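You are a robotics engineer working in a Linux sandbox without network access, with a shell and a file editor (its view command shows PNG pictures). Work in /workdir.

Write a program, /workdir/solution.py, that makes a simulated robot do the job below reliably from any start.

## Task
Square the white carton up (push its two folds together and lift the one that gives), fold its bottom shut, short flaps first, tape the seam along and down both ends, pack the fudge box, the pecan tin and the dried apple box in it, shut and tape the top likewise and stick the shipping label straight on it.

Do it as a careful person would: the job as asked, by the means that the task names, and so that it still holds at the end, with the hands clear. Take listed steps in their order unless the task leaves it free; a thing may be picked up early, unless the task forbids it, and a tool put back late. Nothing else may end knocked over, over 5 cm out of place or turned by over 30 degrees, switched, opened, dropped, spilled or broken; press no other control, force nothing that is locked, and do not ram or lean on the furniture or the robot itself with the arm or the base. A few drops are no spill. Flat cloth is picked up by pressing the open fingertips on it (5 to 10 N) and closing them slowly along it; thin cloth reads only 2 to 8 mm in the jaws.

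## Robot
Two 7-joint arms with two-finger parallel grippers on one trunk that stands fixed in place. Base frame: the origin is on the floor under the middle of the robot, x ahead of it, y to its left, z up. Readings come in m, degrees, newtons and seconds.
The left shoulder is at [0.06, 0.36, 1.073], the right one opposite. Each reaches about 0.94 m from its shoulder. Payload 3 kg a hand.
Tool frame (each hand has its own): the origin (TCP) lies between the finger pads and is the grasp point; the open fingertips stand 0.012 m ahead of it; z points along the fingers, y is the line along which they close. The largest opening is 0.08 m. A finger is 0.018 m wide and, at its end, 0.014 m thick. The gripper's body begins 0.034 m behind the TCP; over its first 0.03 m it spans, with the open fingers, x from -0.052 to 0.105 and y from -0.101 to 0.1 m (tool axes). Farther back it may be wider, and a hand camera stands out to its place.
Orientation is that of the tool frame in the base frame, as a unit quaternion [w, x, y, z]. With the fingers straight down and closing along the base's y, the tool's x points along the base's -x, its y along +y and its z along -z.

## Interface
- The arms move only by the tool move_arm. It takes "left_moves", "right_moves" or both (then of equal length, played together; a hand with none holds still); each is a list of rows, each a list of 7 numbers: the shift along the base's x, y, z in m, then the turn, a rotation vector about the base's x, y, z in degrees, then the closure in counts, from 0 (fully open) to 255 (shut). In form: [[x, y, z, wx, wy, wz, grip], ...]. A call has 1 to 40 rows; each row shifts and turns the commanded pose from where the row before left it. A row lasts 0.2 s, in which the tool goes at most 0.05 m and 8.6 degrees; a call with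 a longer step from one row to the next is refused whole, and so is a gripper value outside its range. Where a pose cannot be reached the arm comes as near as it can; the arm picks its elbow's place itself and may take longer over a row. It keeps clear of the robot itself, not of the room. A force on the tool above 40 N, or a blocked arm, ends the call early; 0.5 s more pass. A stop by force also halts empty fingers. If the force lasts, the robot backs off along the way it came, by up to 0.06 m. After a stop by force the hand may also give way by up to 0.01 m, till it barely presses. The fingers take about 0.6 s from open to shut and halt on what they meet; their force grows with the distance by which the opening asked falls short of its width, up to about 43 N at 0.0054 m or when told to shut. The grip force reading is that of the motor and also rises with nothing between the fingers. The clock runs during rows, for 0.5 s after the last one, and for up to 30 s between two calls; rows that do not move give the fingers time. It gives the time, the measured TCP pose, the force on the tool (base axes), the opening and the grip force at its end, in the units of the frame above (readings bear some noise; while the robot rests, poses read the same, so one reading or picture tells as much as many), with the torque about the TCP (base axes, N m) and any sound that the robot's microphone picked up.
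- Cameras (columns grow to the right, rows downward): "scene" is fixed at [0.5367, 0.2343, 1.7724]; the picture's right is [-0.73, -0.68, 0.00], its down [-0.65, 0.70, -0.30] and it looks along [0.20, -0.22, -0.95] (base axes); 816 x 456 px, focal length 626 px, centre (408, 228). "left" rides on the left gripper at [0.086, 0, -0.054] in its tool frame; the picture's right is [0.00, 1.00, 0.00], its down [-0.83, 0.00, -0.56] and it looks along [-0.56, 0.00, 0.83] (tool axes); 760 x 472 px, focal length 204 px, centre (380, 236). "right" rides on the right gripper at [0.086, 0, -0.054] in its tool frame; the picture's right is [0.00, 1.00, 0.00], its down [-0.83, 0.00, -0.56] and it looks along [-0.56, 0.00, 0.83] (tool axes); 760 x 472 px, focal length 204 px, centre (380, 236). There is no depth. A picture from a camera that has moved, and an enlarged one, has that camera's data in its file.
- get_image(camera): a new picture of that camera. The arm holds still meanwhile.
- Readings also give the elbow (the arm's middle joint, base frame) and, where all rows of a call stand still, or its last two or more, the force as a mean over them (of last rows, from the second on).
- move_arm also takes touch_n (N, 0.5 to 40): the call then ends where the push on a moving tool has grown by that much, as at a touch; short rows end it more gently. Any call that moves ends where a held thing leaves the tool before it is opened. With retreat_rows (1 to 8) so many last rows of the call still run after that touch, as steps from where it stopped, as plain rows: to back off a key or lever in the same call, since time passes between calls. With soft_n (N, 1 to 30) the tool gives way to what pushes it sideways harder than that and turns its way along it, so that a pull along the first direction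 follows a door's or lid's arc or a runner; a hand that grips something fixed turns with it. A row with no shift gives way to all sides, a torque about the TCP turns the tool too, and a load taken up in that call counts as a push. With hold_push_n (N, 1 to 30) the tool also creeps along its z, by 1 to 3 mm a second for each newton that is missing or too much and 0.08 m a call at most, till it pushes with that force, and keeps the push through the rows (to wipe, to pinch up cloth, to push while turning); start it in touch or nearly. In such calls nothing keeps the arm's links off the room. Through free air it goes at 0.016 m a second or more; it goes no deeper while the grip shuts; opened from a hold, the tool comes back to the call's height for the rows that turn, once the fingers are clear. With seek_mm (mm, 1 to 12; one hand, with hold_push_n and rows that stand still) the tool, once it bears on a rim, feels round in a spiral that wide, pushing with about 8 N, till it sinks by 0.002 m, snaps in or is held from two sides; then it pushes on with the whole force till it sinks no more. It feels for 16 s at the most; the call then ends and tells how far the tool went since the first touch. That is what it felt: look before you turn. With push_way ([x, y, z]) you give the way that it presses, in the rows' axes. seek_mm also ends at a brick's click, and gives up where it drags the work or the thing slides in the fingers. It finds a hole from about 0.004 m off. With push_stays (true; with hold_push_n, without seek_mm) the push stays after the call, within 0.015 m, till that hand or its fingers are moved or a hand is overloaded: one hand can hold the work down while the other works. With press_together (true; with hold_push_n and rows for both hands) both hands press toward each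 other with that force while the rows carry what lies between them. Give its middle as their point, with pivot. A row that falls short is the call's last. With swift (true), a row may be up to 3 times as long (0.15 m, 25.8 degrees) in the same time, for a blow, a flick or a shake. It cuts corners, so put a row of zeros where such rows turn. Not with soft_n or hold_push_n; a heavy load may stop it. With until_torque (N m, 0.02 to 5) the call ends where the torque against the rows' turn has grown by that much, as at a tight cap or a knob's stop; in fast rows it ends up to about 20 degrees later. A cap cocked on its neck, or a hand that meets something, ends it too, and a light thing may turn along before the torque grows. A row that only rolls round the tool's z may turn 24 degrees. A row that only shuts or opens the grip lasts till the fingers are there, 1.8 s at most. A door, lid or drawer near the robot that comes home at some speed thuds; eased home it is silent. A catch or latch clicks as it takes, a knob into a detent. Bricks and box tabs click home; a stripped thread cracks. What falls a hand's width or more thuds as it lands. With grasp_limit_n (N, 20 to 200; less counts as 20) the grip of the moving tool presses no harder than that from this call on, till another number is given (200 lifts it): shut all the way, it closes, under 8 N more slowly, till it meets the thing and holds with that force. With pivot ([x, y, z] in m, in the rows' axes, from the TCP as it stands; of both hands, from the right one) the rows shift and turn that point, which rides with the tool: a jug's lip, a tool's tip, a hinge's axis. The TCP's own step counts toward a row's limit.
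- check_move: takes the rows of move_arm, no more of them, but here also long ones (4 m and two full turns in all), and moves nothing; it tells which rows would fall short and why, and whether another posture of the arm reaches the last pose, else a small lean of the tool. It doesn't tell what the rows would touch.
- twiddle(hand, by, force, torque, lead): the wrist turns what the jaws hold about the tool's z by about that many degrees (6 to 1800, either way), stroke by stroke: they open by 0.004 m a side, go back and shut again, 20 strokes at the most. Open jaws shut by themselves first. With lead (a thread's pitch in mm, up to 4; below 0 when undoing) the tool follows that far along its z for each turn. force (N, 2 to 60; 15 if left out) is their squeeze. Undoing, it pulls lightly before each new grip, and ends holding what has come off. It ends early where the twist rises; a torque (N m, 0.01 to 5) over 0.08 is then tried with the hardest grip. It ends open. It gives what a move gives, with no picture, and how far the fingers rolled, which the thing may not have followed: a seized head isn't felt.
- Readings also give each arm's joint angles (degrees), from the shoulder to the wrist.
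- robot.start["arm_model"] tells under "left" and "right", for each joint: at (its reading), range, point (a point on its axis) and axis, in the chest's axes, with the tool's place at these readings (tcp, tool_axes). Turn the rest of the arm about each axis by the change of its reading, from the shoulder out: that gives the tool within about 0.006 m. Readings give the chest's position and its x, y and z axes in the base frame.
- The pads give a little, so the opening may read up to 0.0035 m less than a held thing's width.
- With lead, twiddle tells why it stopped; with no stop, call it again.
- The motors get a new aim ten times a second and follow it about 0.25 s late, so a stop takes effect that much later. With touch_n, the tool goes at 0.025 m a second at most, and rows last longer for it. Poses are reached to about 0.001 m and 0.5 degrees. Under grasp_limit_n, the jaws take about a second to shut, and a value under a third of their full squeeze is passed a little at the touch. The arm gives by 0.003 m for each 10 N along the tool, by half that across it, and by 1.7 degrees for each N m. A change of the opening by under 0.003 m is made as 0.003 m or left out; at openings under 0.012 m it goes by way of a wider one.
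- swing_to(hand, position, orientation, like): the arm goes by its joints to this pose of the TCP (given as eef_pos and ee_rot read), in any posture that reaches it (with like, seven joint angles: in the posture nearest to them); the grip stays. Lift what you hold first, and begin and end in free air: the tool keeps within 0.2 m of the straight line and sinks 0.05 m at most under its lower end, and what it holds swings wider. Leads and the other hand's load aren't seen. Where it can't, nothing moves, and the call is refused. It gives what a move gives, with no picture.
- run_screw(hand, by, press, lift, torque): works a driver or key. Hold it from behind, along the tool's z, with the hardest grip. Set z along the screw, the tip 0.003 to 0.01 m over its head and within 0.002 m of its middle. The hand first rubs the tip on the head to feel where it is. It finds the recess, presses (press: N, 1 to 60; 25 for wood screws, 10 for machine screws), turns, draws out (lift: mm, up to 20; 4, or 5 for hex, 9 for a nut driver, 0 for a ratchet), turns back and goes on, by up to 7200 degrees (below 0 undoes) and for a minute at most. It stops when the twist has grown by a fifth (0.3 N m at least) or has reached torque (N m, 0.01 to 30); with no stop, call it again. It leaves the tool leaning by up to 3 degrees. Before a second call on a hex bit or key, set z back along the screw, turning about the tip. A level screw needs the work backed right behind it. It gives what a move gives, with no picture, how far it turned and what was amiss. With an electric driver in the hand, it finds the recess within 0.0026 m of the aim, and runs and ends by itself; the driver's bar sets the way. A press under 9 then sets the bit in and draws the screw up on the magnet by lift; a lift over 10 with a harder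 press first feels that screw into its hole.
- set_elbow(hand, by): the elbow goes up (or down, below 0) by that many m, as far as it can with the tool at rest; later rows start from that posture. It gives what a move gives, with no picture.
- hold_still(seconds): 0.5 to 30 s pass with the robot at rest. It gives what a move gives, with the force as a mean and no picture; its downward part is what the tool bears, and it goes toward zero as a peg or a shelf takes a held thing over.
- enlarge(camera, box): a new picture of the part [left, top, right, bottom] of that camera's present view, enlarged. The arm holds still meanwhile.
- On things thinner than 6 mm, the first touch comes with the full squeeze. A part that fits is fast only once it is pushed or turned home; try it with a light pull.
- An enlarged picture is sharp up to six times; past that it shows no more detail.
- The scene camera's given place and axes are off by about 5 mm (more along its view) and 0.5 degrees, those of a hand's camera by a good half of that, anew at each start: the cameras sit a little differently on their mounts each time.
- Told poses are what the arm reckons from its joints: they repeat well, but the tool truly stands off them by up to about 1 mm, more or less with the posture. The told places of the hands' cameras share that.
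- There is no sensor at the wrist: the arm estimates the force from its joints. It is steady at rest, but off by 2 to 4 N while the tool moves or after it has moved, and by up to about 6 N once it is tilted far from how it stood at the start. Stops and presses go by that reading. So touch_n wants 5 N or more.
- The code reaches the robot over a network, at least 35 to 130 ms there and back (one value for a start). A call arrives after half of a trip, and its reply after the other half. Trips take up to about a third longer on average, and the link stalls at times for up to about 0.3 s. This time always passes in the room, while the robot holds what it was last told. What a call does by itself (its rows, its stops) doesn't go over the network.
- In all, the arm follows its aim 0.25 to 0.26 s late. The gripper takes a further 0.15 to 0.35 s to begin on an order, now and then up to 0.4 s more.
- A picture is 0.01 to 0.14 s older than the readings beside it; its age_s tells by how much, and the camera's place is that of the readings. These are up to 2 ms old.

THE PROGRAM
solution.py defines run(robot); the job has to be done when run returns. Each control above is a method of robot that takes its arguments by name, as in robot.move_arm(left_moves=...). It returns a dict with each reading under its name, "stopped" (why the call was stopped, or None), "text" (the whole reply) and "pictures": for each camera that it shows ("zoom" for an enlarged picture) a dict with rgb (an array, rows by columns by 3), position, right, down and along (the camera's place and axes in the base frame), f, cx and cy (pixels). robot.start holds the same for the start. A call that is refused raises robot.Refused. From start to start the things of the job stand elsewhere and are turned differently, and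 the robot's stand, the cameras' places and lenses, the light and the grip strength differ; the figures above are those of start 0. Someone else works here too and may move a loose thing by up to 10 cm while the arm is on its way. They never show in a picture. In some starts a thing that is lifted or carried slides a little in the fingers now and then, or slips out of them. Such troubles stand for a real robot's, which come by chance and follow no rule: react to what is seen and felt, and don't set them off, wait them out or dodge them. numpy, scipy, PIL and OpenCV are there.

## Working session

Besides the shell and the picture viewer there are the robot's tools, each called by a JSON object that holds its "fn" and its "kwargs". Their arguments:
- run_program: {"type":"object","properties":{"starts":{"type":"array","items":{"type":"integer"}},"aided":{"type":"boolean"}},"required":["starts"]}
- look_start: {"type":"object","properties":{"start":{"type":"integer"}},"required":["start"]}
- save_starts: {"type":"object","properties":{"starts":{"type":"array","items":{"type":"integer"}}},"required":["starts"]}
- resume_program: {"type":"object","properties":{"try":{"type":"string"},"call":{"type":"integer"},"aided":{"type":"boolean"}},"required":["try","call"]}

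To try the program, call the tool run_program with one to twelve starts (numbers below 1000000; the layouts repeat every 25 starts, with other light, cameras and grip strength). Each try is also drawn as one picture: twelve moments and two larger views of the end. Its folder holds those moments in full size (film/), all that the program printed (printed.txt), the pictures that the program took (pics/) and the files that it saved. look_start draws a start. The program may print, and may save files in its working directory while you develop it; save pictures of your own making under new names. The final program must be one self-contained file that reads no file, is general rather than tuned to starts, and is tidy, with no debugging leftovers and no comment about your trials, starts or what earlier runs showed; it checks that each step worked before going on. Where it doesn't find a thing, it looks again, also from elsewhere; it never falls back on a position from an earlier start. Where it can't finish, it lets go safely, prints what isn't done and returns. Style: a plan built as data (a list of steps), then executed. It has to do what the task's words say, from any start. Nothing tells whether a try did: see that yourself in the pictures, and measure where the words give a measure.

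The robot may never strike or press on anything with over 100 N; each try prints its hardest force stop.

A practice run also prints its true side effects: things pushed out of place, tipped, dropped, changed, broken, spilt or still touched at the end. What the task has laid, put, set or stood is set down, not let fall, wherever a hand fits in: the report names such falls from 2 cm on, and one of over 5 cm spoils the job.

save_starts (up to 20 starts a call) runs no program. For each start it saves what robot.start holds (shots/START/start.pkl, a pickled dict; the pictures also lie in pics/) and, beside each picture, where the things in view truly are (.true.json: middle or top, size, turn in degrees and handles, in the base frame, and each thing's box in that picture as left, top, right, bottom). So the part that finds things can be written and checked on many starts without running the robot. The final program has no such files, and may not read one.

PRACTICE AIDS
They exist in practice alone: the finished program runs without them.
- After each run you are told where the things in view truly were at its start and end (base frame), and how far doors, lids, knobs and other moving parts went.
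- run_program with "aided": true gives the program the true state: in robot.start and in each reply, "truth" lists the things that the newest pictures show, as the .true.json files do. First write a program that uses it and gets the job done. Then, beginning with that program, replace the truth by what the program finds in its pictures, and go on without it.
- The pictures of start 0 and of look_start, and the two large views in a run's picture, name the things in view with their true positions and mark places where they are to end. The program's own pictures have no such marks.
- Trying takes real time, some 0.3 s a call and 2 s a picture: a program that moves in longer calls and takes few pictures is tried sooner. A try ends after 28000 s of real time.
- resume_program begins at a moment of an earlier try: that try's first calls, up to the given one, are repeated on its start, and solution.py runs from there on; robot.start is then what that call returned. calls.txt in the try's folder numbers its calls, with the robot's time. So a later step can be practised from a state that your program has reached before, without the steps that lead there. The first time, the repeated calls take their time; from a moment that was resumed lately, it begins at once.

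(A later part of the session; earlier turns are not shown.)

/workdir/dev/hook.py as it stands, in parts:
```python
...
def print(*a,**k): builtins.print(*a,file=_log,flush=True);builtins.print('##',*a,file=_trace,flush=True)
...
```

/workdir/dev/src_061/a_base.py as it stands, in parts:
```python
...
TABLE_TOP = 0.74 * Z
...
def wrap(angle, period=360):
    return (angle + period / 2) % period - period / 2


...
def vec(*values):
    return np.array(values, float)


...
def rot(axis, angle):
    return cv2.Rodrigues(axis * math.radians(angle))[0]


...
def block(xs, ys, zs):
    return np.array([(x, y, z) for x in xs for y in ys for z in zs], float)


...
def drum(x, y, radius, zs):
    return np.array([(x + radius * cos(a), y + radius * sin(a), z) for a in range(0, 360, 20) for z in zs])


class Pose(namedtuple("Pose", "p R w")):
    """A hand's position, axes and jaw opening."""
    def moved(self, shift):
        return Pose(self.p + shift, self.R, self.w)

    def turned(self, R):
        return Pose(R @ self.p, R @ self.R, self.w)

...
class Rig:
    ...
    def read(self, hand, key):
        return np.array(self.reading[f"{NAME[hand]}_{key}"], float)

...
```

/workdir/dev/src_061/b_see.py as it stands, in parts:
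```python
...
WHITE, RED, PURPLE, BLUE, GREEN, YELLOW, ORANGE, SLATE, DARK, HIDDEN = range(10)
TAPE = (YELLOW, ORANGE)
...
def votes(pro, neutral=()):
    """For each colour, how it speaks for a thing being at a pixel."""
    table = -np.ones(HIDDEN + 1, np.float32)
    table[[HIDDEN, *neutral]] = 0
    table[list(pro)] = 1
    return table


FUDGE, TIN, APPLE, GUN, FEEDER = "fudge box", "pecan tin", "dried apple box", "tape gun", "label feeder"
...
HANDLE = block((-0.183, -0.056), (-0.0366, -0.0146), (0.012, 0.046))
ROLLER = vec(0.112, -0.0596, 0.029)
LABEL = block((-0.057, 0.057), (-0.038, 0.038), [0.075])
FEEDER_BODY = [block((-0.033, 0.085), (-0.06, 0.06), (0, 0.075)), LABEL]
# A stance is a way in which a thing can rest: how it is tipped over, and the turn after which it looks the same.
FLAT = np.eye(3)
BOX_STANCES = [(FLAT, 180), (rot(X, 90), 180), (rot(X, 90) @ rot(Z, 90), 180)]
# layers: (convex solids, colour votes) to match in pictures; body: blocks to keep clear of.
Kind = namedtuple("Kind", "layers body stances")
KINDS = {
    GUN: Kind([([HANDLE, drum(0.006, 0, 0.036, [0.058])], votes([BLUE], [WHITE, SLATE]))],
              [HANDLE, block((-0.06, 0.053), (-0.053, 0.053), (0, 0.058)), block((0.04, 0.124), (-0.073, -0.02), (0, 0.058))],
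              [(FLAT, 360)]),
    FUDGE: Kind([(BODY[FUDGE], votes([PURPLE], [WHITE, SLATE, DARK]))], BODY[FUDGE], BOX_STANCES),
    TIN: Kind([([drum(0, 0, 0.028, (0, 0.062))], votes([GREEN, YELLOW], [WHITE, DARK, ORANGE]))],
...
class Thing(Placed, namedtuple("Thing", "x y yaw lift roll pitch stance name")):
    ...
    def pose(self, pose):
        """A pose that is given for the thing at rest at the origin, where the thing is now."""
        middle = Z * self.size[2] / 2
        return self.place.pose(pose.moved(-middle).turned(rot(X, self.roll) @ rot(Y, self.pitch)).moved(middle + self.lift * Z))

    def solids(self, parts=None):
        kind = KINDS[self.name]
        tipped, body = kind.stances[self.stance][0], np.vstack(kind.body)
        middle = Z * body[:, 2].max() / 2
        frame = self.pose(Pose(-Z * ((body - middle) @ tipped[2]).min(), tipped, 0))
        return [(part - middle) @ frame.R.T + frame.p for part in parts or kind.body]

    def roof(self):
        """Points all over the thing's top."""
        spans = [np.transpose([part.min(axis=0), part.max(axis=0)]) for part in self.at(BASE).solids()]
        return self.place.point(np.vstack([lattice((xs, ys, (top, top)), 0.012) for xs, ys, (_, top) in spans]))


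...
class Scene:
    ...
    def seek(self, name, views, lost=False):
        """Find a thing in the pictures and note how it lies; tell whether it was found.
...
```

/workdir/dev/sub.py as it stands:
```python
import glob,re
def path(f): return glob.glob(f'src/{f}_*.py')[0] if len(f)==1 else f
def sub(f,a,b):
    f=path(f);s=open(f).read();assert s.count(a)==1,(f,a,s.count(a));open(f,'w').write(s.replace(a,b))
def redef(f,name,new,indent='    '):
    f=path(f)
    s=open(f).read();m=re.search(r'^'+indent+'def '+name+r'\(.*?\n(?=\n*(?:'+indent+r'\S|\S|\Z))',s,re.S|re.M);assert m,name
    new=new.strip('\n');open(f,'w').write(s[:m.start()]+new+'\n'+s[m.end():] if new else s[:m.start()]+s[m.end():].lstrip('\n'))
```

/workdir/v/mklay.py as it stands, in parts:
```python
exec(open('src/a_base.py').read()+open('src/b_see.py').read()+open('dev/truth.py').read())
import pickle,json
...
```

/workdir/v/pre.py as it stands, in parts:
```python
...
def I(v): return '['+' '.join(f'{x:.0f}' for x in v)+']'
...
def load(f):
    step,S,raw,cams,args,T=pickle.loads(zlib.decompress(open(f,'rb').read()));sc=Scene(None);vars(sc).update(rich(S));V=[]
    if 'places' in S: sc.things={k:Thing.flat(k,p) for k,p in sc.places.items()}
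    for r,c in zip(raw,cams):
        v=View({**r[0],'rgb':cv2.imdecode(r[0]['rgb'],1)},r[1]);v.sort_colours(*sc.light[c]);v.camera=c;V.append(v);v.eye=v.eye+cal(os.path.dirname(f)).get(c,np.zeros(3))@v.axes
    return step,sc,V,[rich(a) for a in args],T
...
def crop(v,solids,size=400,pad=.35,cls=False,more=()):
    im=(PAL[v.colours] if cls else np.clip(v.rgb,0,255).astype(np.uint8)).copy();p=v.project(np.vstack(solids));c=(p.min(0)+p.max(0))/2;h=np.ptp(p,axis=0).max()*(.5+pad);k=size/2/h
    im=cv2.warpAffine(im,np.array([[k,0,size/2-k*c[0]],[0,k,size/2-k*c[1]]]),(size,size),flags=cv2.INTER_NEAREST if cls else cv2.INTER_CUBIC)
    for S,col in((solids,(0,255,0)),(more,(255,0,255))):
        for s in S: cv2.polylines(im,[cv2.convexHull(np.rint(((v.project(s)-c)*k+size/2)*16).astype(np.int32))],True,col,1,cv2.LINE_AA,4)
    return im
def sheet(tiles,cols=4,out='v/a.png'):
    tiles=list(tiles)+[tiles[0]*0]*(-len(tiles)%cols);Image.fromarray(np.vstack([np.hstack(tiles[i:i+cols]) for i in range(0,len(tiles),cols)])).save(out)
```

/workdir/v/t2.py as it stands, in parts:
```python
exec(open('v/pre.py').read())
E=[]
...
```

{"fn": "run_program", "kwargs": {"starts": [0,3,4,5,8,9,14,15,21,24], "aided": true}}

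```text
start 0: the program ran to its end; ended at 56 s after 30 calls; force stops 0; side effects: none; picture: runs/062_start0/film.png
truly, at the start (base frame, m): fudge box middle [0.613, -0.236, 0.758], turned -86.0 degrees; white carton inside top [0.684, 0.22, 0.818], turned -93.0 degrees; pecan tin middle [0.697, -0.245, 0.771], turned 3.0 degrees; dried apple box middle [0.693, -0.442, 0.76], turned -48.0 degrees; shipping label middle [0.823, -0.25, 0.815], turned -90.0 degrees; white carton front bottom flap middle [0.64, 0.222, 0.742], turned to 0.0 degrees (shut 90.0, open 0.0); white carton left bottom flap middle [0.645, 0.257, 0.748], turned to 0.0 degrees (shut 90.0, open 0.0); white carton back bottom flap middle [0.633, 0.072, 0.751], turned to 0.0 degrees (shut 90.0, open 0.0); white carton right bottom flap middle [0.635, 0.037, 0.744], turned to -0.0 degrees (shut 90.0, open 0.0); white carton left wall middle [0.73, 0.253, 0.748], turned to 2.0 degrees (shut 90.0, open 0.0); white carton back wall middle [0.722, 0.068, 0.751], turned to 178.0 degrees (shut 90.0, open 0.0); white carton right wall middle [0.72, 0.033, 0.744], turned to 2.0 degrees (shut 90.0, open 0.0); white carton left top flap middle [0.815, 0.249, 0.748], turned to 0.0 degrees (shut 90.0, open 0.0); white carton front top flap middle [0.817, 0.214, 0.742], turned to 0.0 degrees (shut 90.0, open 0.0); blue tape gun middle [0.742, 0.438, 0.769], turned -5.0 degrees; white carton back top flap middle [0.81, 0.064, 0.751], turned to 0.0 degrees (shut 90.0, open 0.0)
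truly, at the end (base frame, m): fudge box middle [0.613, -0.236, 0.758], turned -86.0 degrees; white carton inside top [0.681, 0.188, 0.818], turned -88.0 degrees; pecan tin middle [0.697, -0.245, 0.771], turned 3.0 degrees; dried apple box middle [0.693, -0.442, 0.76], turned -48.0 degrees; shipping label middle [0.823, -0.25, 0.815], turned -90.0 degrees; blue tape gun middle [0.667, 0.297, 0.792], turned 84.0 degrees; label feeder middle [0.849, -0.25, 0.777], turned -90.0 degrees
truly, parts that move: white carton front bottom flap turns from 90 (shut) to 0 (open) degrees: 0 at the start, 0 to 0.5 on the way, 0.3 at the end; white carton left bottom flap turns from 90 (shut) to 0 (open) degrees: 0 at the start, 0 to 0.1 on the way, 0.1 at the end; white carton back bottom flap turns from 90 (shut) to 0 (open) degrees: 0 at the start, 0 to 0.3 on the way, 0.3 at the end; white carton right bottom flap turns from 90 (shut) to 0 (open) degrees: -0 at the start, -0 to -0 on the way, -0 at the end; white carton left wall turns from 90 (shut) to 0 (open) degrees: 2 at the start, 2 to 2 on the way, 2 at the end; white carton back wall turns from 90 (shut) to 0 (open) degrees: 178 at the start, 178 to 178 on the way, 178 at the end; white carton right wall turns from 90 (shut) to 0 (open) degrees: 2 at the start, 2 to 2 on the way, 2 at the end; white carton left top flap turns from 90 (shut) to 0 (open) degrees: 0 at the start, 0 to 0.1 on the way, 0.1 at the end

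start 3: the program ran to its end; ended at 37 s after 21 calls; force stops 0; side effects: none; picture: runs/062_start3/film.png
truly, at the start (base frame, m): fudge box middle [0.703, -0.184, 0.758], turned -90.0 degrees; white carton inside top [0.608, 0.314, 0.818], turned -81.0 degrees; pecan tin middle [0.62, -0.035, 0.771], turned -77.0 degrees; dried apple box middle [0.596, -0.154, 0.76], turned 66.0 degrees; shipping label middle [0.79, -0.132, 0.815], turned -90.0 degrees; white carton left bottom flap middle [0.563, 0.342, 0.748], turned to 0.0 degrees (shut 90.0, open 0.0); white carton front bottom flap middle [0.565, 0.307, 0.742], turned to 0.0 degrees (shut 90.0, open 0.0); white carton left wall middle [0.647, 0.355, 0.748], turned to 2.0 degrees (shut 90.0, open 0.0); white carton back bottom flap middle [0.587, 0.159, 0.751], turned to 0.0 degrees (shut 90.0, open 0.0); white carton back wall middle [0.675, 0.172, 0.751], turned to 178.0 degrees (shut 90.0, open 0.0); white carton left top flap middle [0.731, 0.368, 0.748], turned to 0.0 degrees (shut 90.0, open 0.0); white carton front top flap middle [0.74, 0.333, 0.742], turned to 0.0 degrees (shut 90.0, open 0.0); white carton right bottom flap middle [0.596, 0.125, 0.744], turned to -0.0 degrees (shut 90.0, open 0.0); white carton back top flap middle [0.763, 0.185, 0.751], turned to 0.0 degrees (shut 90.0, open 0.0); label feeder middle [0.816, -0.132, 0.777], turned -90.0 degrees; leaflet middle [0.983, 0.249, 0.873], turned -78.0 degrees
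truly, at the end (base frame, m): fudge box middle [0.703, -0.184, 0.758], turned -90.0 degrees; white carton inside top [0.608, 0.313, 0.818], turned -81.0 degrees; pecan tin middle [0.62, -0.035, 0.771], turned -77.0 degrees; dried apple box middle [0.596, -0.154, 0.76], turned 66.0 degrees; shipping label middle [0.79, -0.132, 0.815], turned -90.0 degrees; blue tape gun middle [0.698, 0.391, 0.776], turned 133.0 degrees; label feeder middle [0.816, -0.132, 0.777], turned -90.0 degrees; white carton left wall middle [0.647, 0.355, 0.748], turned to 2.0 degrees (shut 90.0, open 0.0); white carton left top flap middle [0.731, 0.368, 0.748], turned to 0.1 degrees (shut 90.0, open 0.0)
truly, parts that move: white carton left bottom flap turns from 90 (shut) to 0 (open) degrees: 0 at the start, 0 to 0.1 on the way, 0.1 at the end; white carton front bottom flap turns from 90 (shut) to 0 (open) degrees: 0 at the start, 0 to 0.1 on the way, 0.1 at the end; white carton left wall turns from 90 (shut) to 0 (open) degrees: 2 at the start, 2 to 2 on the way, 2 at the end; white carton back bottom flap turns from 90 (shut) to 0 (open) degrees: 0 at the start, 0 to 0 on the way, -0 at the end; white carton back wall turns from 90 (shut) to 0 (open) degrees: 178 at the start, 178 to 178 on the way, 178 at the end; white carton left top flap turns from 90 (shut) to 0 (open) degrees: 0 at the start, 0 to 0.1 on the way, 0.1 at the end; white carton front top flap turns from 90 (shut) to 0 (open) degrees: 0 at the start, 0 to 0.2 on the way, 0.2 at the end; white carton right bottom flap turns from 90 (shut) to 0 (open) degrees: -0 at the start, -0 to -0 on the way, -0 at the end

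start 4: the program ran to its end; ended at 59 s after 31 calls; force stops 0; side effects: none; picture: runs/062_start4/film.png
truly, at the start (base frame, m): fudge box middle [0.615, -0.163, 0.758], turned -93.0 degrees; white carton inside top [0.717, 0.188, 0.818], turned -97.0 degrees; pecan tin middle [0.81, -0.303, 0.771], turned -7.0 degrees; dried apple box middle [0.56, -0.269, 0.76], turned 176.0 degrees; shipping label middle [0.822, -0.202, 0.815], turned -97.0 degrees; white carton left bottom flap middle [0.681, 0.227, 0.748], turned to 0.0 degrees (shut 90.0, open 0.0); white carton front bottom flap middle [0.673, 0.193, 0.742], turned to 0.0 degrees (shut 90.0, open 0.0); white carton left wall middle [0.766, 0.218, 0.748], turned to 2.0 degrees (shut 90.0, open 0.0); white carton back bottom flap middle [0.656, 0.044, 0.751], turned to 0.0 degrees (shut 90.0, open 0.0); white carton right bottom flap middle [0.656, 0.009, 0.744], turned to -0.0 degrees (shut 90.0, open 0.0); white carton left top flap middle [0.85, 0.208, 0.748], turned to 0.0 degrees (shut 90.0, open 0.0); white carton back wall middle [0.744, 0.034, 0.751], turned to 178.0 degrees (shut 90.0, open 0.0); white carton front top flap middle [0.85, 0.172, 0.742], turned to 0.0 degrees (shut 90.0, open 0.0); label feeder middle [0.848, -0.205, 0.777], turned -97.0 degrees; white carton right wall middle [0.74, -0.001, 0.744], turned to 2.0 degrees (shut 90.0, open 0.0); blue tape gun middle [0.826, 0.491, 0.769], turned -12.0 degrees
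truly, at the end (base frame, m): fudge box middle [0.615, -0.163, 0.758], turned -93.0 degrees; white carton inside top [0.717, 0.188, 0.818], turned -97.0 degrees; pecan tin middle [0.81, -0.303, 0.771], turned -7.0 degrees; dried apple box middle [0.56, -0.269, 0.76], turned 176.0 degrees; shipping label middle [0.822, -0.202, 0.815], turned -97.0 degrees; label feeder middle [0.848, -0.205, 0.777], turned -97.0 degrees; blue tape gun middle [0.865, 0.417, 0.769], turned -173.0 degrees
truly, parts that move: white carton left bottom flap turns from 90 (shut) to 0 (open) degrees: 0 at the start, 0 to 0 on the way, 0 at the end; white carton front bottom flap turns from 90 (shut) to 0 (open) degrees: 0 at the start, 0 to 0 on the way, 0 at the end; white carton left wall turns from 90 (shut) to 0 (open) degrees: 2 at the start, 2 to 2 on the way, 2 at the end; white carton back bottom flap turns from 90 (shut) to 0 (open) degrees: 0 at the start, 0 to 0 on the way, 0 at the end; white carton right bottom flap turns from 90 (shut) to 0 (open) degrees: -0 at the start, -0 to -0 on the way, -0 at the end; white carton left top flap turns from 90 (shut) to 0 (open) degrees: 0 at the start, 0 to 0 on the way, 0 at the end; white carton back wall turns from 90 (shut) to 0 (open) degrees: 178 at the start, 178 to 178 on the way, 178 at the end; white carton front top flap turns from 90 (shut) to 0 (open) degrees: 0 at the start, 0 to 0 on the way, 0 at the end

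start 5: the program ran to its end; ended at 49 s after 27 calls; force stops 0; side effects: none; picture: runs/062_start5/film.png
truly, at the start (base frame, m): fudge box middle [0.596, -0.203, 0.758], turned 36.0 degrees; white carton inside top [0.717, 0.199, 0.818], turned -96.0 degrees; pecan tin middle [0.799, -0.164, 0.771], turned -176.0 degrees; dried apple box middle [0.595, -0.376, 0.76], turned -44.0 degrees; shipping label middle [0.806, -0.283, 0.815], turned -96.0 degrees; label feeder middle [0.832, -0.285, 0.777], turned -96.0 degrees; white carton right bottom flap middle [0.658, 0.019, 0.744], turned to -0.0 degrees (shut 90.0, open 0.0); white carton left bottom flap middle [0.68, 0.238, 0.748], turned to 0.0 degrees (shut 90.0, open 0.0); white carton front bottom flap middle [0.673, 0.204, 0.742], turned to 0.0 degrees (shut 90.0, open 0.0); white carton right wall middle [0.742, 0.01, 0.744], turned to 2.0 degrees (shut 90.0, open 0.0); white carton back bottom flap middle [0.657, 0.055, 0.751], turned to 0.0 degrees (shut 90.0, open 0.0); white carton back wall middle [0.746, 0.045, 0.751], turned to 178.0 degrees (shut 90.0, open 0.0); white carton right top flap middle [0.826, 0.002, 0.744], turned to -0.0 degrees (shut 90.0, open 0.0); white carton left wall middle [0.765, 0.229, 0.748], turned to 2.0 degrees (shut 90.0, open 0.0); white carton back top flap middle [0.834, 0.036, 0.751], turned to 0.0 degrees (shut 90.0, open 0.0)
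truly, at the end (base frame, m): white carton middle [0.761, 0.194, 0.742], turned -96.0 degrees; fudge box middle [0.596, -0.203, 0.758], turned 36.0 degrees; white carton inside top [0.717, 0.199, 0.818], turned -96.0 degrees; pecan tin middle [0.799, -0.164, 0.771], turned -176.0 degrees; shipping label middle [0.806, -0.283, 0.815], turned -96.0 degrees; blue tape gun middle [0.763, 0.479, 0.769], turned -35.0 degrees; white carton back bottom flap middle [0.657, 0.055, 0.751], turned to 0.0 degrees (shut 90.0, open 0.0); white carton back wall middle [0.746, 0.045, 0.751], turned to 178.0 degrees (shut 90.0, open 0.0); label feeder middle [0.832, -0.285, 0.777], turned -96.0 degrees; white carton back top flap middle [0.834, 0.036, 0.751], turned to 0.0 degrees (shut 90.0, open 0.0); white carton left bottom flap middle [0.68, 0.238, 0.748], turned to 0.0 degrees (shut 90.0, open 0.0); white carton left wall middle [0.765, 0.229, 0.748], turned to 2.0 degrees (shut 90.0, open 0.0); white carton front bottom flap middle [0.673, 0.204, 0.742], turned to 0.0 degrees (shut 90.0, open 0.0)
truly, parts that move: white carton right bottom flap turns from 90 (shut) to 0 (open) degrees: -0 at the start, -0 to -0 on the way, -0 at the end; white carton left bottom flap turns from 90 (shut) to 0 (open) degrees: 0 at the start, 0 to 0 on the way, 0 at the end; white carton front bottom flap turns from 90 (shut) to 0 (open) degrees: 0 at the start, 0 to 0 on the way, 0 at the end; white carton right wall turns from 90 (shut) to 0 (open) degrees: 2 at the start, 2 to 2 on the way, 2 at the end; white carton back bottom flap turns from 90 (shut) to 0 (open) degrees: 0 at the start, 0 to 0 on the way, 0 at the end; white carton back wall turns from 90 (shut) to 0 (open) degrees: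 178 at the start, 178 to 178 on the way, 178 at the end; white carton right top flap turns from 90 (shut) to 0 (open) degrees: -0 at the start, -0 to -0 on the way, -0 at the end; white carton left wall turns from 90 (shut) to 0 (open) degrees: 2 at the start, 2 to 2 on the way, 2 at the end

start 8: the program ran to its end; ended at 58 s after 30 calls; force stops 0; side effects: none; picture: runs/062_start8/film.png
truly, at the start (base frame, m): fudge box middle [0.795, -0.384, 0.758], turned -105.0 degrees; white carton inside top [0.64, 0.161, 0.818], turned -84.0 degrees; pecan tin middle [0.655, -0.159, 0.771], turned -134.0 degrees; dried apple box middle [0.663, -0.307, 0.76], turned -121.0 degrees; shipping label middle [0.794, -0.209, 0.815], turned -72.0 degrees; white carton left bottom flap middle [0.596, 0.191, 0.748], turned to 0.0 degrees (shut 90.0, open 0.0); white carton front bottom flap middle [0.596, 0.156, 0.742], turned to 0.0 degrees (shut 90.0, open 0.0); white carton left wall middle [0.681, 0.2, 0.748], turned to 2.0 degrees (shut 90.0, open 0.0); white carton back bottom flap middle [0.612, 0.007, 0.751], turned to 0.0 degrees (shut 90.0, open 0.0); white carton back wall middle [0.7, 0.016, 0.751], turned to 178.0 degrees (shut 90.0, open 0.0); white carton left top flap middle [0.765, 0.209, 0.748], turned to 0.0 degrees (shut 90.0, open 0.0); white carton right bottom flap middle [0.62, -0.028, 0.744], turned to -0.0 degrees (shut 90.0, open 0.0); white carton front top flap middle [0.773, 0.175, 0.742], turned to 0.0 degrees (shut 90.0, open 0.0); white carton right wall middle [0.704, -0.019, 0.744], turned to 2.0 degrees (shut 90.0, open 0.0); label feeder middle [0.819, -0.201, 0.777], turned -72.0 degrees; white carton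 back top flap middle [0.789, 0.026, 0.751], turned to 0.0 degrees (shut 90.0, open 0.0)
truly, at the end (base frame, m): fudge box middle [0.795, -0.384, 0.758], turned -105.0 degrees; white carton inside top [0.64, 0.161, 0.818], turned -84.0 degrees; pecan tin middle [0.655, -0.159, 0.771], turned -134.0 degrees; dried apple box middle [0.663, -0.307, 0.76], turned -121.0 degrees; shipping label middle [0.794, -0.209, 0.815], turned -72.0 degrees; blue tape gun middle [0.639, 0.395, 0.769], turned 10.0 degrees; label feeder middle [0.819, -0.201, 0.777], turned -72.0 degrees
truly, parts that move: white carton left bottom flap turns from 90 (shut) to 0 (open) degrees: 0 at the start, 0 to 0 on the way, 0 at the end; white carton front bottom flap turns from 90 (shut) to 0 (open) degrees: 0 at the start, 0 to 0 on the way, 0 at the end; white carton left wall turns from 90 (shut) to 0 (open) degrees: 2 at the start, 2 to 2 on the way, 2 at the end; white carton back bottom flap turns from 90 (shut) to 0 (open) degrees: 0 at the start, 0 to 0 on the way, 0 at the end; white carton back wall turns from 90 (shut) to 0 (open) degrees: 178 at the start, 178 to 178 on the way, 178 at the end; white carton left top flap turns from 90 (shut) to 0 (open) degrees: 0 at the start, 0 to 0 on the way, 0 at the end; white carton right bottom flap turns from 90 (shut) to 0 (open) degrees: -0 at the start, -0 to -0 on the way, -0 at the end; white carton front top flap turns from 90 (shut) to 0 (open) degrees: 0 at the start, 0 to 0 on the way, 0 at the end

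start 9: the program ran to its end; ended at 52 s after 28 calls; force stops 0; side effects: none; picture: runs/062_start9/film.png
truly, at the start (base frame, m): fudge box middle [0.588, -0.221, 0.758], turned -84.0 degrees; white carton inside top [0.715, 0.224, 0.818], turned -105.0 degrees; pecan tin middle [0.805, -0.27, 0.771], turned 52.0 degrees; dried apple box middle [0.698, -0.265, 0.76], turned -170.0 degrees; shipping label middle [0.834, -0.15, 0.815], turned -89.0 degrees; white carton back bottom flap middle [0.634, 0.09, 0.751], turned to 0.0 degrees (shut 90.0, open 0.0); white carton front bottom flap middle [0.672, 0.235, 0.742], turned to 0.0 degrees (shut 90.0, open 0.0); white carton left bottom flap middle [0.685, 0.268, 0.748], turned to 0.0 degrees (shut 90.0, open 0.0); white carton right bottom flap middle [0.629, 0.055, 0.744], turned to -0.0 degrees (shut 90.0, open 0.0); label feeder middle [0.86, -0.15, 0.777], turned -89.0 degrees; white carton back wall middle [0.72, 0.068, 0.751], turned to 178.0 degrees (shut 90.0, open 0.0); white carton left wall middle [0.767, 0.247, 0.748], turned to 2.0 degrees (shut 90.0, open 0.0); white carton right wall middle [0.711, 0.033, 0.744], turned to 2.0 degrees (shut 90.0, open 0.0); white carton right top flap middle [0.794, 0.012, 0.744], turned to -0.0 degrees (shut 90.0, open 0.0); white carton back top flap middle [0.806, 0.045, 0.751], turned to 0.0 degrees (shut 90.0, open 0.0); white carton left top flap middle [0.849, 0.225, 0.748], turned to 0.0 degrees (shut 90.0, open 0.0)
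truly, at the end (base frame, m): white carton middle [0.758, 0.213, 0.742], turned -105.0 degrees; fudge box middle [0.588, -0.221, 0.758], turned -84.0 degrees; white carton inside top [0.715, 0.224, 0.818], turned -105.0 degrees; pecan tin middle [0.805, -0.27, 0.771], turned 52.0 degrees; dried apple box middle [0.698, -0.265, 0.76], turned -170.0 degrees; shipping label middle [0.834, -0.15, 0.815], turned -89.0 degrees; blue tape gun middle [0.671, 0.488, 0.767], turned -12.0 degrees; white carton right wall middle [0.711, 0.033, 0.744], turned to 2.0 degrees (shut 90.0, open 0.0); white carton back bottom flap middle [0.634, 0.09, 0.751], turned to 0.0 degrees (shut 90.0, open 0.0); white carton back wall middle [0.72, 0.068, 0.751], turned to 178.0 degrees (shut 90.0, open 0.0); label feeder middle [0.86, -0.15, 0.777], turned -89.0 degrees; white carton back top flap middle [0.806, 0.045, 0.751], turned to 0.0 degrees (shut 90.0, open 0.0); white carton left bottom flap middle [0.685, 0.268, 0.748], turned to 0.0 degrees (shut 90.0, open 0.0)
truly, parts that move: white carton back bottom flap turns from 90 (shut) to 0 (open) degrees: 0 at the start, 0 to 0 on the way, 0 at the end; white carton front bottom flap turns from 90 (shut) to 0 (open) degrees: 0 at the start, 0 to 0 on the way, 0 at the end; white carton left bottom flap turns from 90 (shut) to 0 (open) degrees: 0 at the start, 0 to 0 on the way, 0 at the end; white carton right bottom flap turns from 90 (shut) to 0 (open) degrees: -0 at the start, -0 to -0 on the way, -0 at the end; white carton back wall turns from 90 (shut) to 0 (open) degrees: 178 at the start, 178 to 178 on the way, 178 at the end; white carton left wall turns from 90 (shut) to 0 (open) degrees: 2 at the start, 2 to 2 on the way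, 2 at the end; white carton right wall turns from 90 (shut) to 0 (open) degrees: 2 at the start, 2 to 2 on the way, 2 at the end; white carton right top flap turns from 90 (shut) to 0 (open) degrees: -0 at the start, -0 to -0 on the way, -0 at the end

start 14: the program ran to its end; ended at 54 s after 30 calls; force stops 0; side effects: none; picture: runs/062_start14/film.png
truly, at the start (base frame, m): fudge box middle [0.709, -0.354, 0.758], turned 6.0 degrees; white carton inside top [0.696, 0.142, 0.818], turned -90.0 degrees; pecan tin middle [0.604, -0.224, 0.771], turned 53.0 degrees; dried apple box middle [0.556, -0.345, 0.76], turned 163.0 degrees; shipping label middle [0.769, -0.222, 0.815], turned -77.0 degrees; white carton left bottom flap middle [0.655, 0.177, 0.748], turned to 0.0 degrees (shut 90.0, open 0.0); white carton front bottom flap middle [0.652, 0.142, 0.742], turned to 0.0 degrees (shut 90.0, open 0.0); white carton left wall middle [0.74, 0.178, 0.748], turned to 2.0 degrees (shut 90.0, open 0.0); blue tape gun middle [0.738, 0.376, 0.769], turned 3.0 degrees; white carton left top flap middle [0.825, 0.178, 0.748], turned to 0.0 degrees (shut 90.0, open 0.0); white carton back bottom flap middle [0.653, -0.008, 0.751], turned to 0.0 degrees (shut 90.0, open 0.0); white carton front top flap middle [0.829, 0.143, 0.742], turned to 0.0 degrees (shut 90.0, open 0.0); white carton back wall middle [0.742, -0.007, 0.751], turned to 178.0 degrees (shut 90.0, open 0.0); white carton right bottom flap middle [0.657, -0.043, 0.744], turned to -0.0 degrees (shut 90.0, open 0.0); label feeder middle [0.794, -0.216, 0.777], turned -77.0 degrees; white carton back top flap middle [0.83, -0.007, 0.751], turned to 0.0 degrees (shut 90.0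, open 0.0)
truly, at the end (base frame, m): white carton middle [0.74, 0.143, 0.742], turned -90.0 degrees; fudge box middle [0.709, -0.354, 0.758], turned 6.0 degrees; white carton inside top [0.696, 0.142, 0.818], turned -90.0 degrees; pecan tin middle [0.604, -0.224, 0.771], turned 53.0 degrees; dried apple box middle [0.556, -0.345, 0.76], turned 163.0 degrees; shipping label middle [0.769, -0.222, 0.815], turned -77.0 degrees; blue tape gun middle [0.656, 0.519, 0.769], turned -91.0 degrees; label feeder middle [0.794, -0.216, 0.777], turned -77.0 degrees
truly, parts that move: white carton left bottom flap turns from 90 (shut) to 0 (open) degrees: 0 at the start, 0 to 0 on the way, 0 at the end; white carton front bottom flap turns from 90 (shut) to 0 (open) degrees: 0 at the start, 0 to 0 on the way, 0 at the end; white carton left wall turns from 90 (shut) to 0 (open) degrees: 2 at the start, 2 to 2 on the way, 2 at the end; white carton left top flap turns from 90 (shut) to 0 (open) degrees: 0 at the start, 0 to 0 on the way, 0 at the end; white carton back bottom flap turns from 90 (shut) to 0 (open) degrees: 0 at the start, 0 to 0 on the way, 0 at the end; white carton front top flap turns from 90 (shut) to 0 (open) degrees: 0 at the start, 0 to 0 on the way, 0 at the end; white carton back wall turns from 90 (shut) to 0 (open) degrees: 178 at the start, 178 to 178 on the way, 178 at the end; white carton right bottom flap turns from 90 (shut) to 0 (open) degrees: -0 at the start, -0 to -0 on the way, -0 at the end

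start 15: the program ran to its end; ended at 54 s after 30 calls; force stops 0; side effects: none; picture: runs/062_start15/film.png
truly, at the start (base frame, m): fudge box middle [0.62, -0.094, 0.758], turned 163.0 degrees; white carton inside top [0.601, 0.25, 0.818], turned -91.0 degrees; pecan tin middle [0.784, -0.069, 0.771], turned -39.0 degrees; dried apple box middle [0.604, -0.257, 0.76], turned 79.0 degrees; shipping label middle [0.754, -0.209, 0.815], turned -73.0 degrees; label feeder middle [0.778, -0.201, 0.777], turned -73.0 degrees; white carton left bottom flap middle [0.562, 0.286, 0.748], turned to 0.0 degrees (shut 90.0, open 0.0); white carton front bottom flap middle [0.557, 0.251, 0.742], turned to 0.0 degrees (shut 90.0, open 0.0); white carton left wall middle [0.647, 0.285, 0.748], turned to 2.0 degrees (shut 90.0, open 0.0); white carton left top flap middle [0.731, 0.284, 0.748], turned to 0.0 degrees (shut 90.0, open 0.0); white carton front top flap middle [0.735, 0.249, 0.742], turned to 0.0 degrees (shut 90.0, open 0.0); white carton back bottom flap middle [0.555, 0.101, 0.751], turned to 0.0 degrees (shut 90.0, open 0.0); white carton back wall middle [0.644, 0.1, 0.751], turned to 178.0 degrees (shut 90.0, open 0.0); white carton right bottom flap middle [0.559, 0.066, 0.744], turned to -0.0 degrees (shut 90.0, open 0.0); white carton right wall middle [0.643, 0.065, 0.744], turned to 2.0 degrees (shut 90.0, open 0.0); blue tape gun middle [0.812, 0.464, 0.769], turned -14.0 degrees
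truly, at the end (base frame, m): fudge box middle [0.62, -0.094, 0.758], turned 163.0 degrees; white carton inside top [0.601, 0.25, 0.818], turned -91.0 degrees; pecan tin middle [0.784, -0.069, 0.771], turned -39.0 degrees; dried apple box middle [0.604, -0.257, 0.76], turned 79.0 degrees; shipping label middle [0.754, -0.209, 0.815], turned -73.0 degrees; label feeder middle [0.778, -0.201, 0.777], turned -73.0 degrees; blue tape gun middle [0.636, 0.344, 0.773], turned 85.0 degrees
truly, parts that move: white carton left bottom flap turns from 90 (shut) to 0 (open) degrees: 0 at the start, 0 to 0 on the way, -0 at the end; white carton front bottom flap turns from 90 (shut) to 0 (open) degrees: 0 at the start, 0 to 0.2 on the way, 0.2 at the end; white carton left wall turns from 90 (shut) to 0 (open) degrees: 2 at the start, 2 to 2 on the way, 2 at the end; white carton left top flap turns from 90 (shut) to 0 (open) degrees: 0 at the start, -0.4 to 0 on the way, -0.4 at the end; white carton front top flap turns from 90 (shut) to 0 (open) degrees: 0 at the start, 0 to 0.3 on the way, 0.3 at the end; white carton back bottom flap turns from 90 (shut) to 0 (open) degrees: 0 at the start, 0 to 0 on the way, 0 at the end; white carton back wall turns from 90 (shut) to 0 (open) degrees: 178 at the start, 178 to 178 on the way, 178 at the end; white carton right bottom flap turns from 90 (shut) to 0 (open) degrees: -0 at the start, -0 to -0 on the way, -0 at the end

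start 21: the program ran to its end; ended at 59 s after 31 calls; force stops 0; side effects: none; picture: runs/062_start21/film.png
truly, at the start (base frame, m): fudge box middle [0.665, -0.154, 0.758], turned -131.0 degrees; white carton inside top [0.655, 0.284, 0.818], turned -88.0 degrees; pecan tin middle [0.559, -0.082, 0.771], turned 67.0 degrees; dried apple box middle [0.768, -0.215, 0.76], turned -170.0 degrees; shipping label middle [0.815, -0.086, 0.815], turned -88.0 degrees; white carton right bottom flap middle [0.62, 0.098, 0.744], turned to -0.0 degrees (shut 90.0, open 0.0); white carton back bottom flap middle [0.615, 0.133, 0.751], turned to 0.0 degrees (shut 90.0, open 0.0); white carton left bottom flap middle [0.613, 0.318, 0.748], turned to 0.0 degrees (shut 90.0, open 0.0); white carton front bottom flap middle [0.61, 0.283, 0.742], turned to 0.0 degrees (shut 90.0, open 0.0); white carton right wall middle [0.705, 0.1, 0.744], turned to 2.0 degrees (shut 90.0, open 0.0); white carton back wall middle [0.704, 0.136, 0.751], turned to 178.0 degrees (shut 90.0, open 0.0); label feeder middle [0.841, -0.085, 0.777], turned -88.0 degrees; white carton left wall middle [0.698, 0.321, 0.748], turned to 2.0 degrees (shut 90.0, open 0.0); white carton back top flap middle [0.792, 0.138, 0.751], turned to 0.0 degrees (shut 90.0, open 0.0); white carton left top flap middle [0.783, 0.323, 0.748], turned to 0.0 degrees (shut 90.0, open 0.0); white carton front top flap middle [0.788, 0.288, 0.742], turned to 0.0 degrees (shut 90.0, open 0.0)
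truly, at the end (base frame, m): fudge box middle [0.665, -0.154, 0.758], turned -131.0 degrees; white carton inside top [0.655, 0.284, 0.818], turned -88.0 degrees; pecan tin middle [0.559, -0.082, 0.771], turned 67.0 degrees; dried apple box middle [0.768, -0.215, 0.76], turned -170.0 degrees; shipping label middle [0.815, -0.086, 0.815], turned -88.0 degrees; blue tape gun middle [0.725, 0.333, 0.777], turned 106.0 degrees; label feeder middle [0.841, -0.085, 0.777], turned -88.0 degrees
truly, parts that move: white carton right bottom flap turns from 90 (shut) to 0 (open) degrees: -0 at the start, -0 to -0 on the way, -0 at the end; white carton back bottom flap turns from 90 (shut) to 0 (open) degrees: 0 at the start, 0 to 0 on the way, 0 at the end; white carton left bottom flap turns from 90 (shut) to 0 (open) degrees: 0 at the start, -0.2 to 0 on the way, -0.2 at the end; white carton front bottom flap turns from 90 (shut) to 0 (open) degrees: 0 at the start, 0 to 0.1 on the way, 0.1 at the end; white carton right wall turns from 90 (shut) to 0 (open) degrees: 2 at the start, 2 to 2 on the way, 2 at the end; white carton back wall turns from 90 (shut) to 0 (open) degrees: 178 at the start, 178 to 178 on the way, 178 at the end; white carton left wall turns from 90 (shut) to 0 (open) degrees: 2 at the start, 2 to 2 on the way, 2 at the end; white carton back top flap turns from 90 (shut) to 0 (open) degrees: 0 at the start, 0 to 0.5 on the way, 0.5 at the end

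start 24: the program ran to its end; ended at 58 s after 30 calls; force stops 0; side effects: none; picture: runs/062_start24/film.png
truly, at the start (base frame, m): fudge box middle [0.66, -0.112, 0.758], turned -179.0 degrees; white carton inside top [0.668, 0.237, 0.818], turned -105.0 degrees; pecan tin middle [0.642, -0.259, 0.771], turned -105.0 degrees; dried apple box middle [0.762, -0.257, 0.76], turned -178.0 degrees; shipping label middle [0.868, -0.127, 0.815], turned -83.0 degrees; white carton left bottom flap middle [0.638, 0.282, 0.748], turned to 0.0 degrees (shut 90.0, open 0.0); white carton front bottom flap middle [0.625, 0.249, 0.742], turned to 0.0 degrees (shut 90.0, open 0.0); white carton left wall middle [0.72, 0.26, 0.748], turned to 2.0 degrees (shut 90.0, open 0.0); white carton right wall middle [0.665, 0.047, 0.744], turned to 2.0 degrees (shut 90.0, open 0.0); white carton right bottom flap middle [0.583, 0.069, 0.744], turned to -0.0 degrees (shut 90.0, open 0.0); white carton left top flap middle [0.802, 0.239, 0.748], turned to 0.0 degrees (shut 90.0, open 0.0); white carton right top flap middle [0.747, 0.026, 0.744], turned to -0.0 degrees (shut 90.0, open 0.0); white carton back bottom flap middle [0.588, 0.104, 0.751], turned to 0.0 degrees (shut 90.0, open 0.0); white carton back wall middle [0.674, 0.081, 0.751], turned to 178.0 degrees (shut 90.0, open 0.0); label feeder middle [0.894, -0.123, 0.777], turned -83.0 degrees; white carton front top flap middle [0.797, 0.204, 0.742], turned to 0.0 degrees (shut 90.0, open 0.0)
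truly, at the end (base frame, m): fudge box middle [0.66, -0.112, 0.758], turned -179.0 degrees; white carton inside top [0.668, 0.237, 0.818], turned -105.0 degrees; pecan tin middle [0.642, -0.259, 0.771], turned -105.0 degrees; dried apple box middle [0.762, -0.257, 0.76], turned -178.0 degrees; shipping label middle [0.868, -0.127, 0.815], turned -83.0 degrees; blue tape gun middle [0.666, 0.296, 0.778], turned 80.0 degrees
truly, parts that move: white carton left bottom flap turns from 90 (shut) to 0 (open) degrees: 0 at the start, 0 to 0.4 on the way, 0.4 at the end; white carton front bottom flap turns from 90 (shut) to 0 (open) degrees: 0 at the start, 0 to 0 on the way, -0 at the end; white carton left wall turns from 90 (shut) to 0 (open) degrees: 2 at the start, 2 to 2 on the way, 2 at the end; white carton right wall turns from 90 (shut) to 0 (open) degrees: 2 at the start, 2 to 2 on the way, 2 at the end; white carton right bottom flap turns from 90 (shut) to 0 (open) degrees: -0 at the start, -0 to -0 on the way, -0 at the end; white carton left top flap turns from 90 (shut) to 0 (open) degrees: 0 at the start, 0 to 0 on the way, 0 at the end; white carton right top flap turns from 90 (shut) to 0 (open) degrees: -0 at the start, -0 to -0 on the way, -0 at the end; white carton back bottom flap turns from 90 (shut) to 0 (open) degrees: 0 at the start, 0 to 0.1 on the way, 0.1 at the end
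```

```bash
cd /workdir; grep -hE "drop at|^\{|None|TROUB" runs/062_*/log.txt | cut -c1-150; cat > v/t1.py <<'E'
exec(open('v/pre.py').read())
tiles=[]
for d in sorted(glob.glob('runs/062_*')):
    f=sorted(glob.glob(d+'/see_*tape.pk'))[-1];step,sc,V,a,T=load(f);c=np.array(T['blue tape gun']['centre'])-TABLE_TOP
    im=crop(V[0],[c+block((-.1,.1),(-.1,.1),[0])],300,pad=.45);cv2.putText(im,d[9:],(3,14),0,.5,(255,255,0));tiles.append(im)
sheet(tiles,5)
E
python3 - < v/t1.py; ls -la v/a.png
```

```text
drop at 15 15 [0.664 0.437 0.404]
{'centre': [0.667, 0.297, 0.792], 'yaw': 84.0, 'handles': [[0.657, 0.203, 0.781]]}
drop at 3 15 [0.677 0.533 0.347]
{'centre': [0.656, 0.519, 0.769], 'yaw': -91.0, 'handles': [[0.64, 0.613, 0.769]]}
drop at 15 15 [0.671 0.471 0.476]
{'centre': [0.636, 0.344, 0.773], 'yaw': 85.0, 'handles': [[0.611, 0.253, 0.777]]}
drop at 13 15 [0.663 0.459 0.455]
{'centre': [0.725, 0.333, 0.777], 'yaw': 106.0, 'handles': [[0.735, 0.239, 0.772]]}
drop at 15 15 [0.654 0.447 0.404]
{'centre': [0.666, 0.296, 0.778], 'yaw': 80.0, 'handles': [[0.666, 0.201, 0.782]]}
drop at 9 15 [0.666 0.49  0.369]
{'centre': [0.698, 0.391, 0.776], 'yaw': 133.0, 'handles': [[0.749, 0.31, 0.772]]}
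drop at 9 15 [0.678 0.487 0.412]
{'centre': [0.865, 0.417, 0.769], 'yaw': -173.0, 'handles': [[0.956, 0.445, 0.769]]}
   TROUBLE 21 Trouble('a move was stopped (stopped in row 4 (left hand): the held thing left the tool; the commanded pose is now the measured one)')
drop at 3 15 [0.685 0.543 0.333]
{'centre': [0.639, 0.395, 0.769], 'yaw': 10.0, 'handles': [[0.55, 0.362, 0.769]]}
   TROUBLE 22 Trouble('a move was stopped (stopped in row 6 (left hand): the held thing left the tool; the commanded pose is now the measured one)')
-rw-r--r-- 1 agent agent 748369 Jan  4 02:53 v/a.png
```

View /workdir/v/a.png

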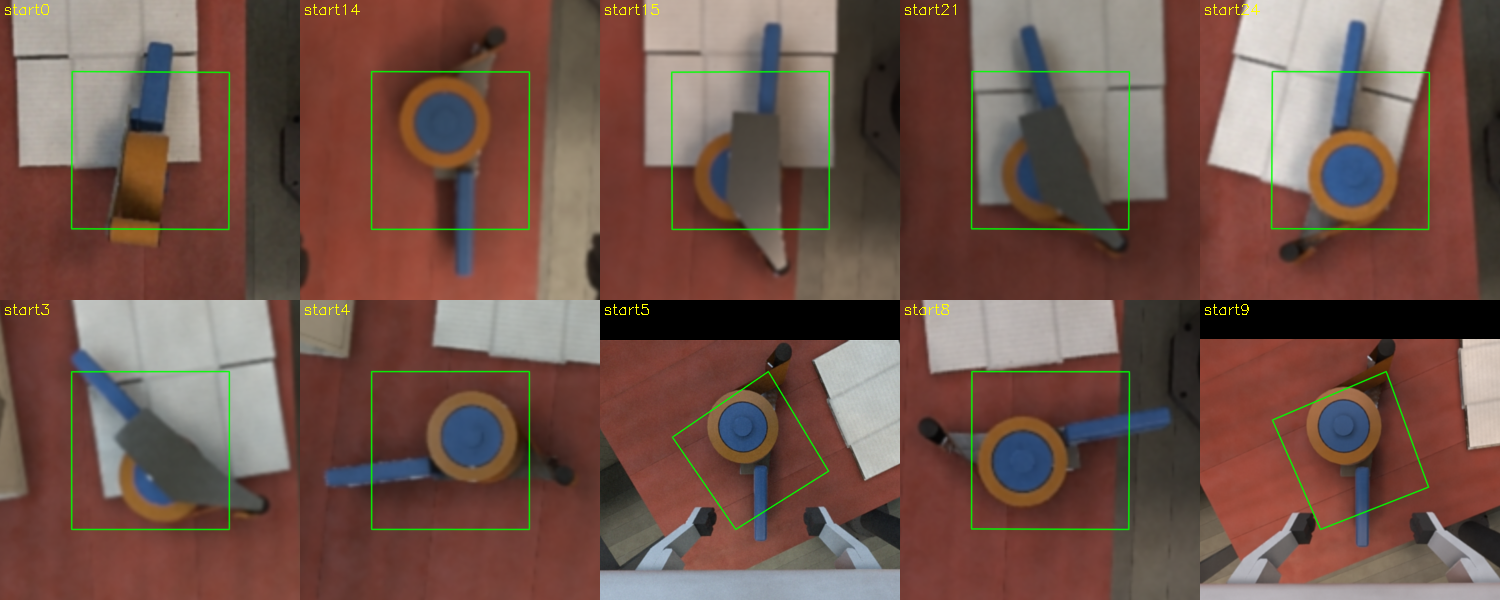

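```bash
cd /workdir && cat > v/t2.py <<'E'
exec(open('dev/sub.py').read())
sub('b','''ROLLER = vec(0.112, -0.0596, 0.029)
''','''ROLLER = vec(0.112, -0.0596, 0.029)
GUN_BODY = [HANDLE, drum(0.006, 0, 0.053, (0, 0.058)), drum(*ROLLER[:2], 0.012, (0, 0.058))]
''')
sub('b','''# layers: (convex''','''# The gun may also lie on its other side, its belly, its back or its nose: so far rolled round its handle, and pitched.
GUN_RESTS = [(0, 0), (180, 0), (90, -7), (-90, -20), (-90, 49)]
# layers: (convex''')
sub('b','''    GUN: Kind([([HANDLE, drum(0.006, 0, 0.036, [0.058])], votes([BLUE], [WHITE, SLATE]))],
              [HANDLE, block((-0.06, 0.053), (-0.053, 0.053), (0, 0.058)), block((0.04, 0.124), (-0.073, -0.02), (0, 0.058))],
              [(FLAT, 360)]),
''','''    GUN: Kind([([HANDLE, drum(0.006, 0, 0.036, [0.058])], votes([BLUE], [WHITE, SLATE, DARK, *TAPE])),
               (GUN_BODY, votes([BLUE, *TAPE], [WHITE, SLATE, DARK]))],
              GUN_BODY, [(rot(Y, pitch) @ rot(X, roll), 360) for roll, pitch in GUN_RESTS]),
''')
s=open('src/b_see.py').read()
a=s.index('    def solids(self, parts=None):');b=s.index('    def roof(self):')
s=s[:a]+'''    def tipped(self, pose):
        """A pose that is given for the thing lying flat at the origin, as it is when the thing rests there in its stance."""
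        kind = KINDS[self.name]
        R, body = kind.stances[self.stance][0], np.vstack(kind.body)
        middle = Z * body[:, 2].max() / 2
        return pose.moved(-middle).turned(R).moved(-Z * ((body - middle) @ R[2]).min())

    def solids(self, parts=None):
        frame = self.pose(self.tipped(Pose(0 * Z, FLAT, 0)))
        return [part @ frame.R.T + frame.p for part in parts or KINDS[self.name].body]

'''+s[b:]
open('src/b_see.py','w').write(s)
E
python3 - < v/t2.py; cat > v/gunall.py <<'E'
exec(open('v/pre.py').read())
cv2.setNumThreads(1);E={};tiles=[];LOST=int(os.environ.get('LOST',0))
for f in sorted(sum((glob.glob(g) for g in os.environ.get('G','runs/06[01]*/see_*tape.pk runs/05[789]*/see_*tape.pk').split()),[])):
    step,sc,V,a,T=load(f);t=T.get('blue tape gun')
    if t is None or (LOST and (step==0 or len(V)<2)): continue
    t0=time.time();ok=sc.seek(GUN,V,lost=LOST)
    if not ok: print(f,'MISSED');continue
    p=sc.things[GUN];h=p.solids([vec(-.123,-.0256,.029)[None]])[0][0];e=np.r_[(h+TABLE_TOP-t['handles'][0])@rot(Z,t['yaw'])*1000,wrap(p.yaw-t['yaw'])]
    if LOST or (abs(e)>(6,6,5,3)).any(): print(f[5:-8],I(e),np.round(p[3:7],3),round(time.time()-t0))
    if LOST: im=crop(V[0],p.solids(),250,pad=.1,cls=LOST>1);cv2.putText(im,f[14:-8],(3,14),0,.5,(255,255,0));tiles.append(im)
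    if abs(e).max()<15: E.setdefault(step>0,[]).append(e)
for k,e in sorted(E.items()): e=np.array(e);print(k,len(e),e.mean(0).round(1),np.sqrt((e**2).mean(0)).round(1))
if tiles: sheet(tiles,6)
E
(python3 - < v/gunall.py > v/o1.txt 2>&1 &) ; LOST=2 G="runs/062*/see_*tape.pk runs/061_start6/see_22*tape.pk" timeout 560 python3 - < v/gunall.py; cat v/o1.txt
```

```text
runs/061_start6/see_221_tape.pk MISSED
061_start6/see_224 [-2 -0 0 -0] [0. 0. 0. 2.] 2
061_start6/see_227 [2 0 14 -1] [0. 0. 0. 3.] 2
062_start0/see_027 [12 -4 4 2] [0.014 2.625 6.125 2.   ] 4
062_start0/see_030 [5 -6 2 -0] [0.009 0.875 0.875 3.   ] 3
runs/062_start14/see_027_tape.pk MISSED
062_start14/see_030 [1 -2 0 1] [0. 0. 0. 0.] 4
062_start15/see_027 [0 -0 -8 -1] [0. 0. 0. 1.] 4
062_start15/see_030 [-0 -3 8 -0] [0.016 0.    0.    1.   ] 5
062_start21/see_028 [3 -3 -1 -0] [ 0.002 -1.75   0.     1.   ] 4
062_start21/see_031 [-3 -3 3 -1] [ 0.009 -7.     0.     1.   ] 5
062_start24/see_027 [4 -0 -12 1] [0.001 0.    0.    0.   ] 4
062_start24/see_030 [1 -2 -9 1] [0.002 0.    0.875 0.   ] 3
062_start3/see_018 [1 -3 5 -7] [0.005 7.    0.    3.   ] 4
062_start3/see_021 [3 -4 -3 0] [0. 0. 0. 1.] 3
062_start4/see_028 [2 3 0 1] [0. 0. 0. 0.] 6
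062_start4/see_031 [5 -1 0 -0] [0. 0. 0. 0.] 5
062_start8/see_027 [1 1 0 0] [0. 0. 0. 0.] 6
062_start8/see_030 [1 1 0 1] [0. 0. 0. 0.] 5
True 17 [ 2.2 -1.6  0.2 -0.2] [3.9 2.6 6.  1.9]
runs/061_start6/see_221_tape.pk MISSED
runs/061_start6/see_224_tape.pk MISSED
runs/061_start6/see_227_tape.pk MISSED
runs/061_start6/see_230_tape.pk MISSED
061_start6/see_241 [4 1 0 -4] [0. 0. 0. 2.] 9
runs/061_start6/see_243_tape.pk MISSED
runs/061_start6/see_280_tape.pk MISSED
runs/061_start6/see_295_tape.pk MISSED
False 7 [1.2 1.5 0.  0.9] [1.9 2.7 0.  1. ]
True 53 [-0.2 -0.1  0.   0.4] [1.4 0.8 0.  0.9]
```

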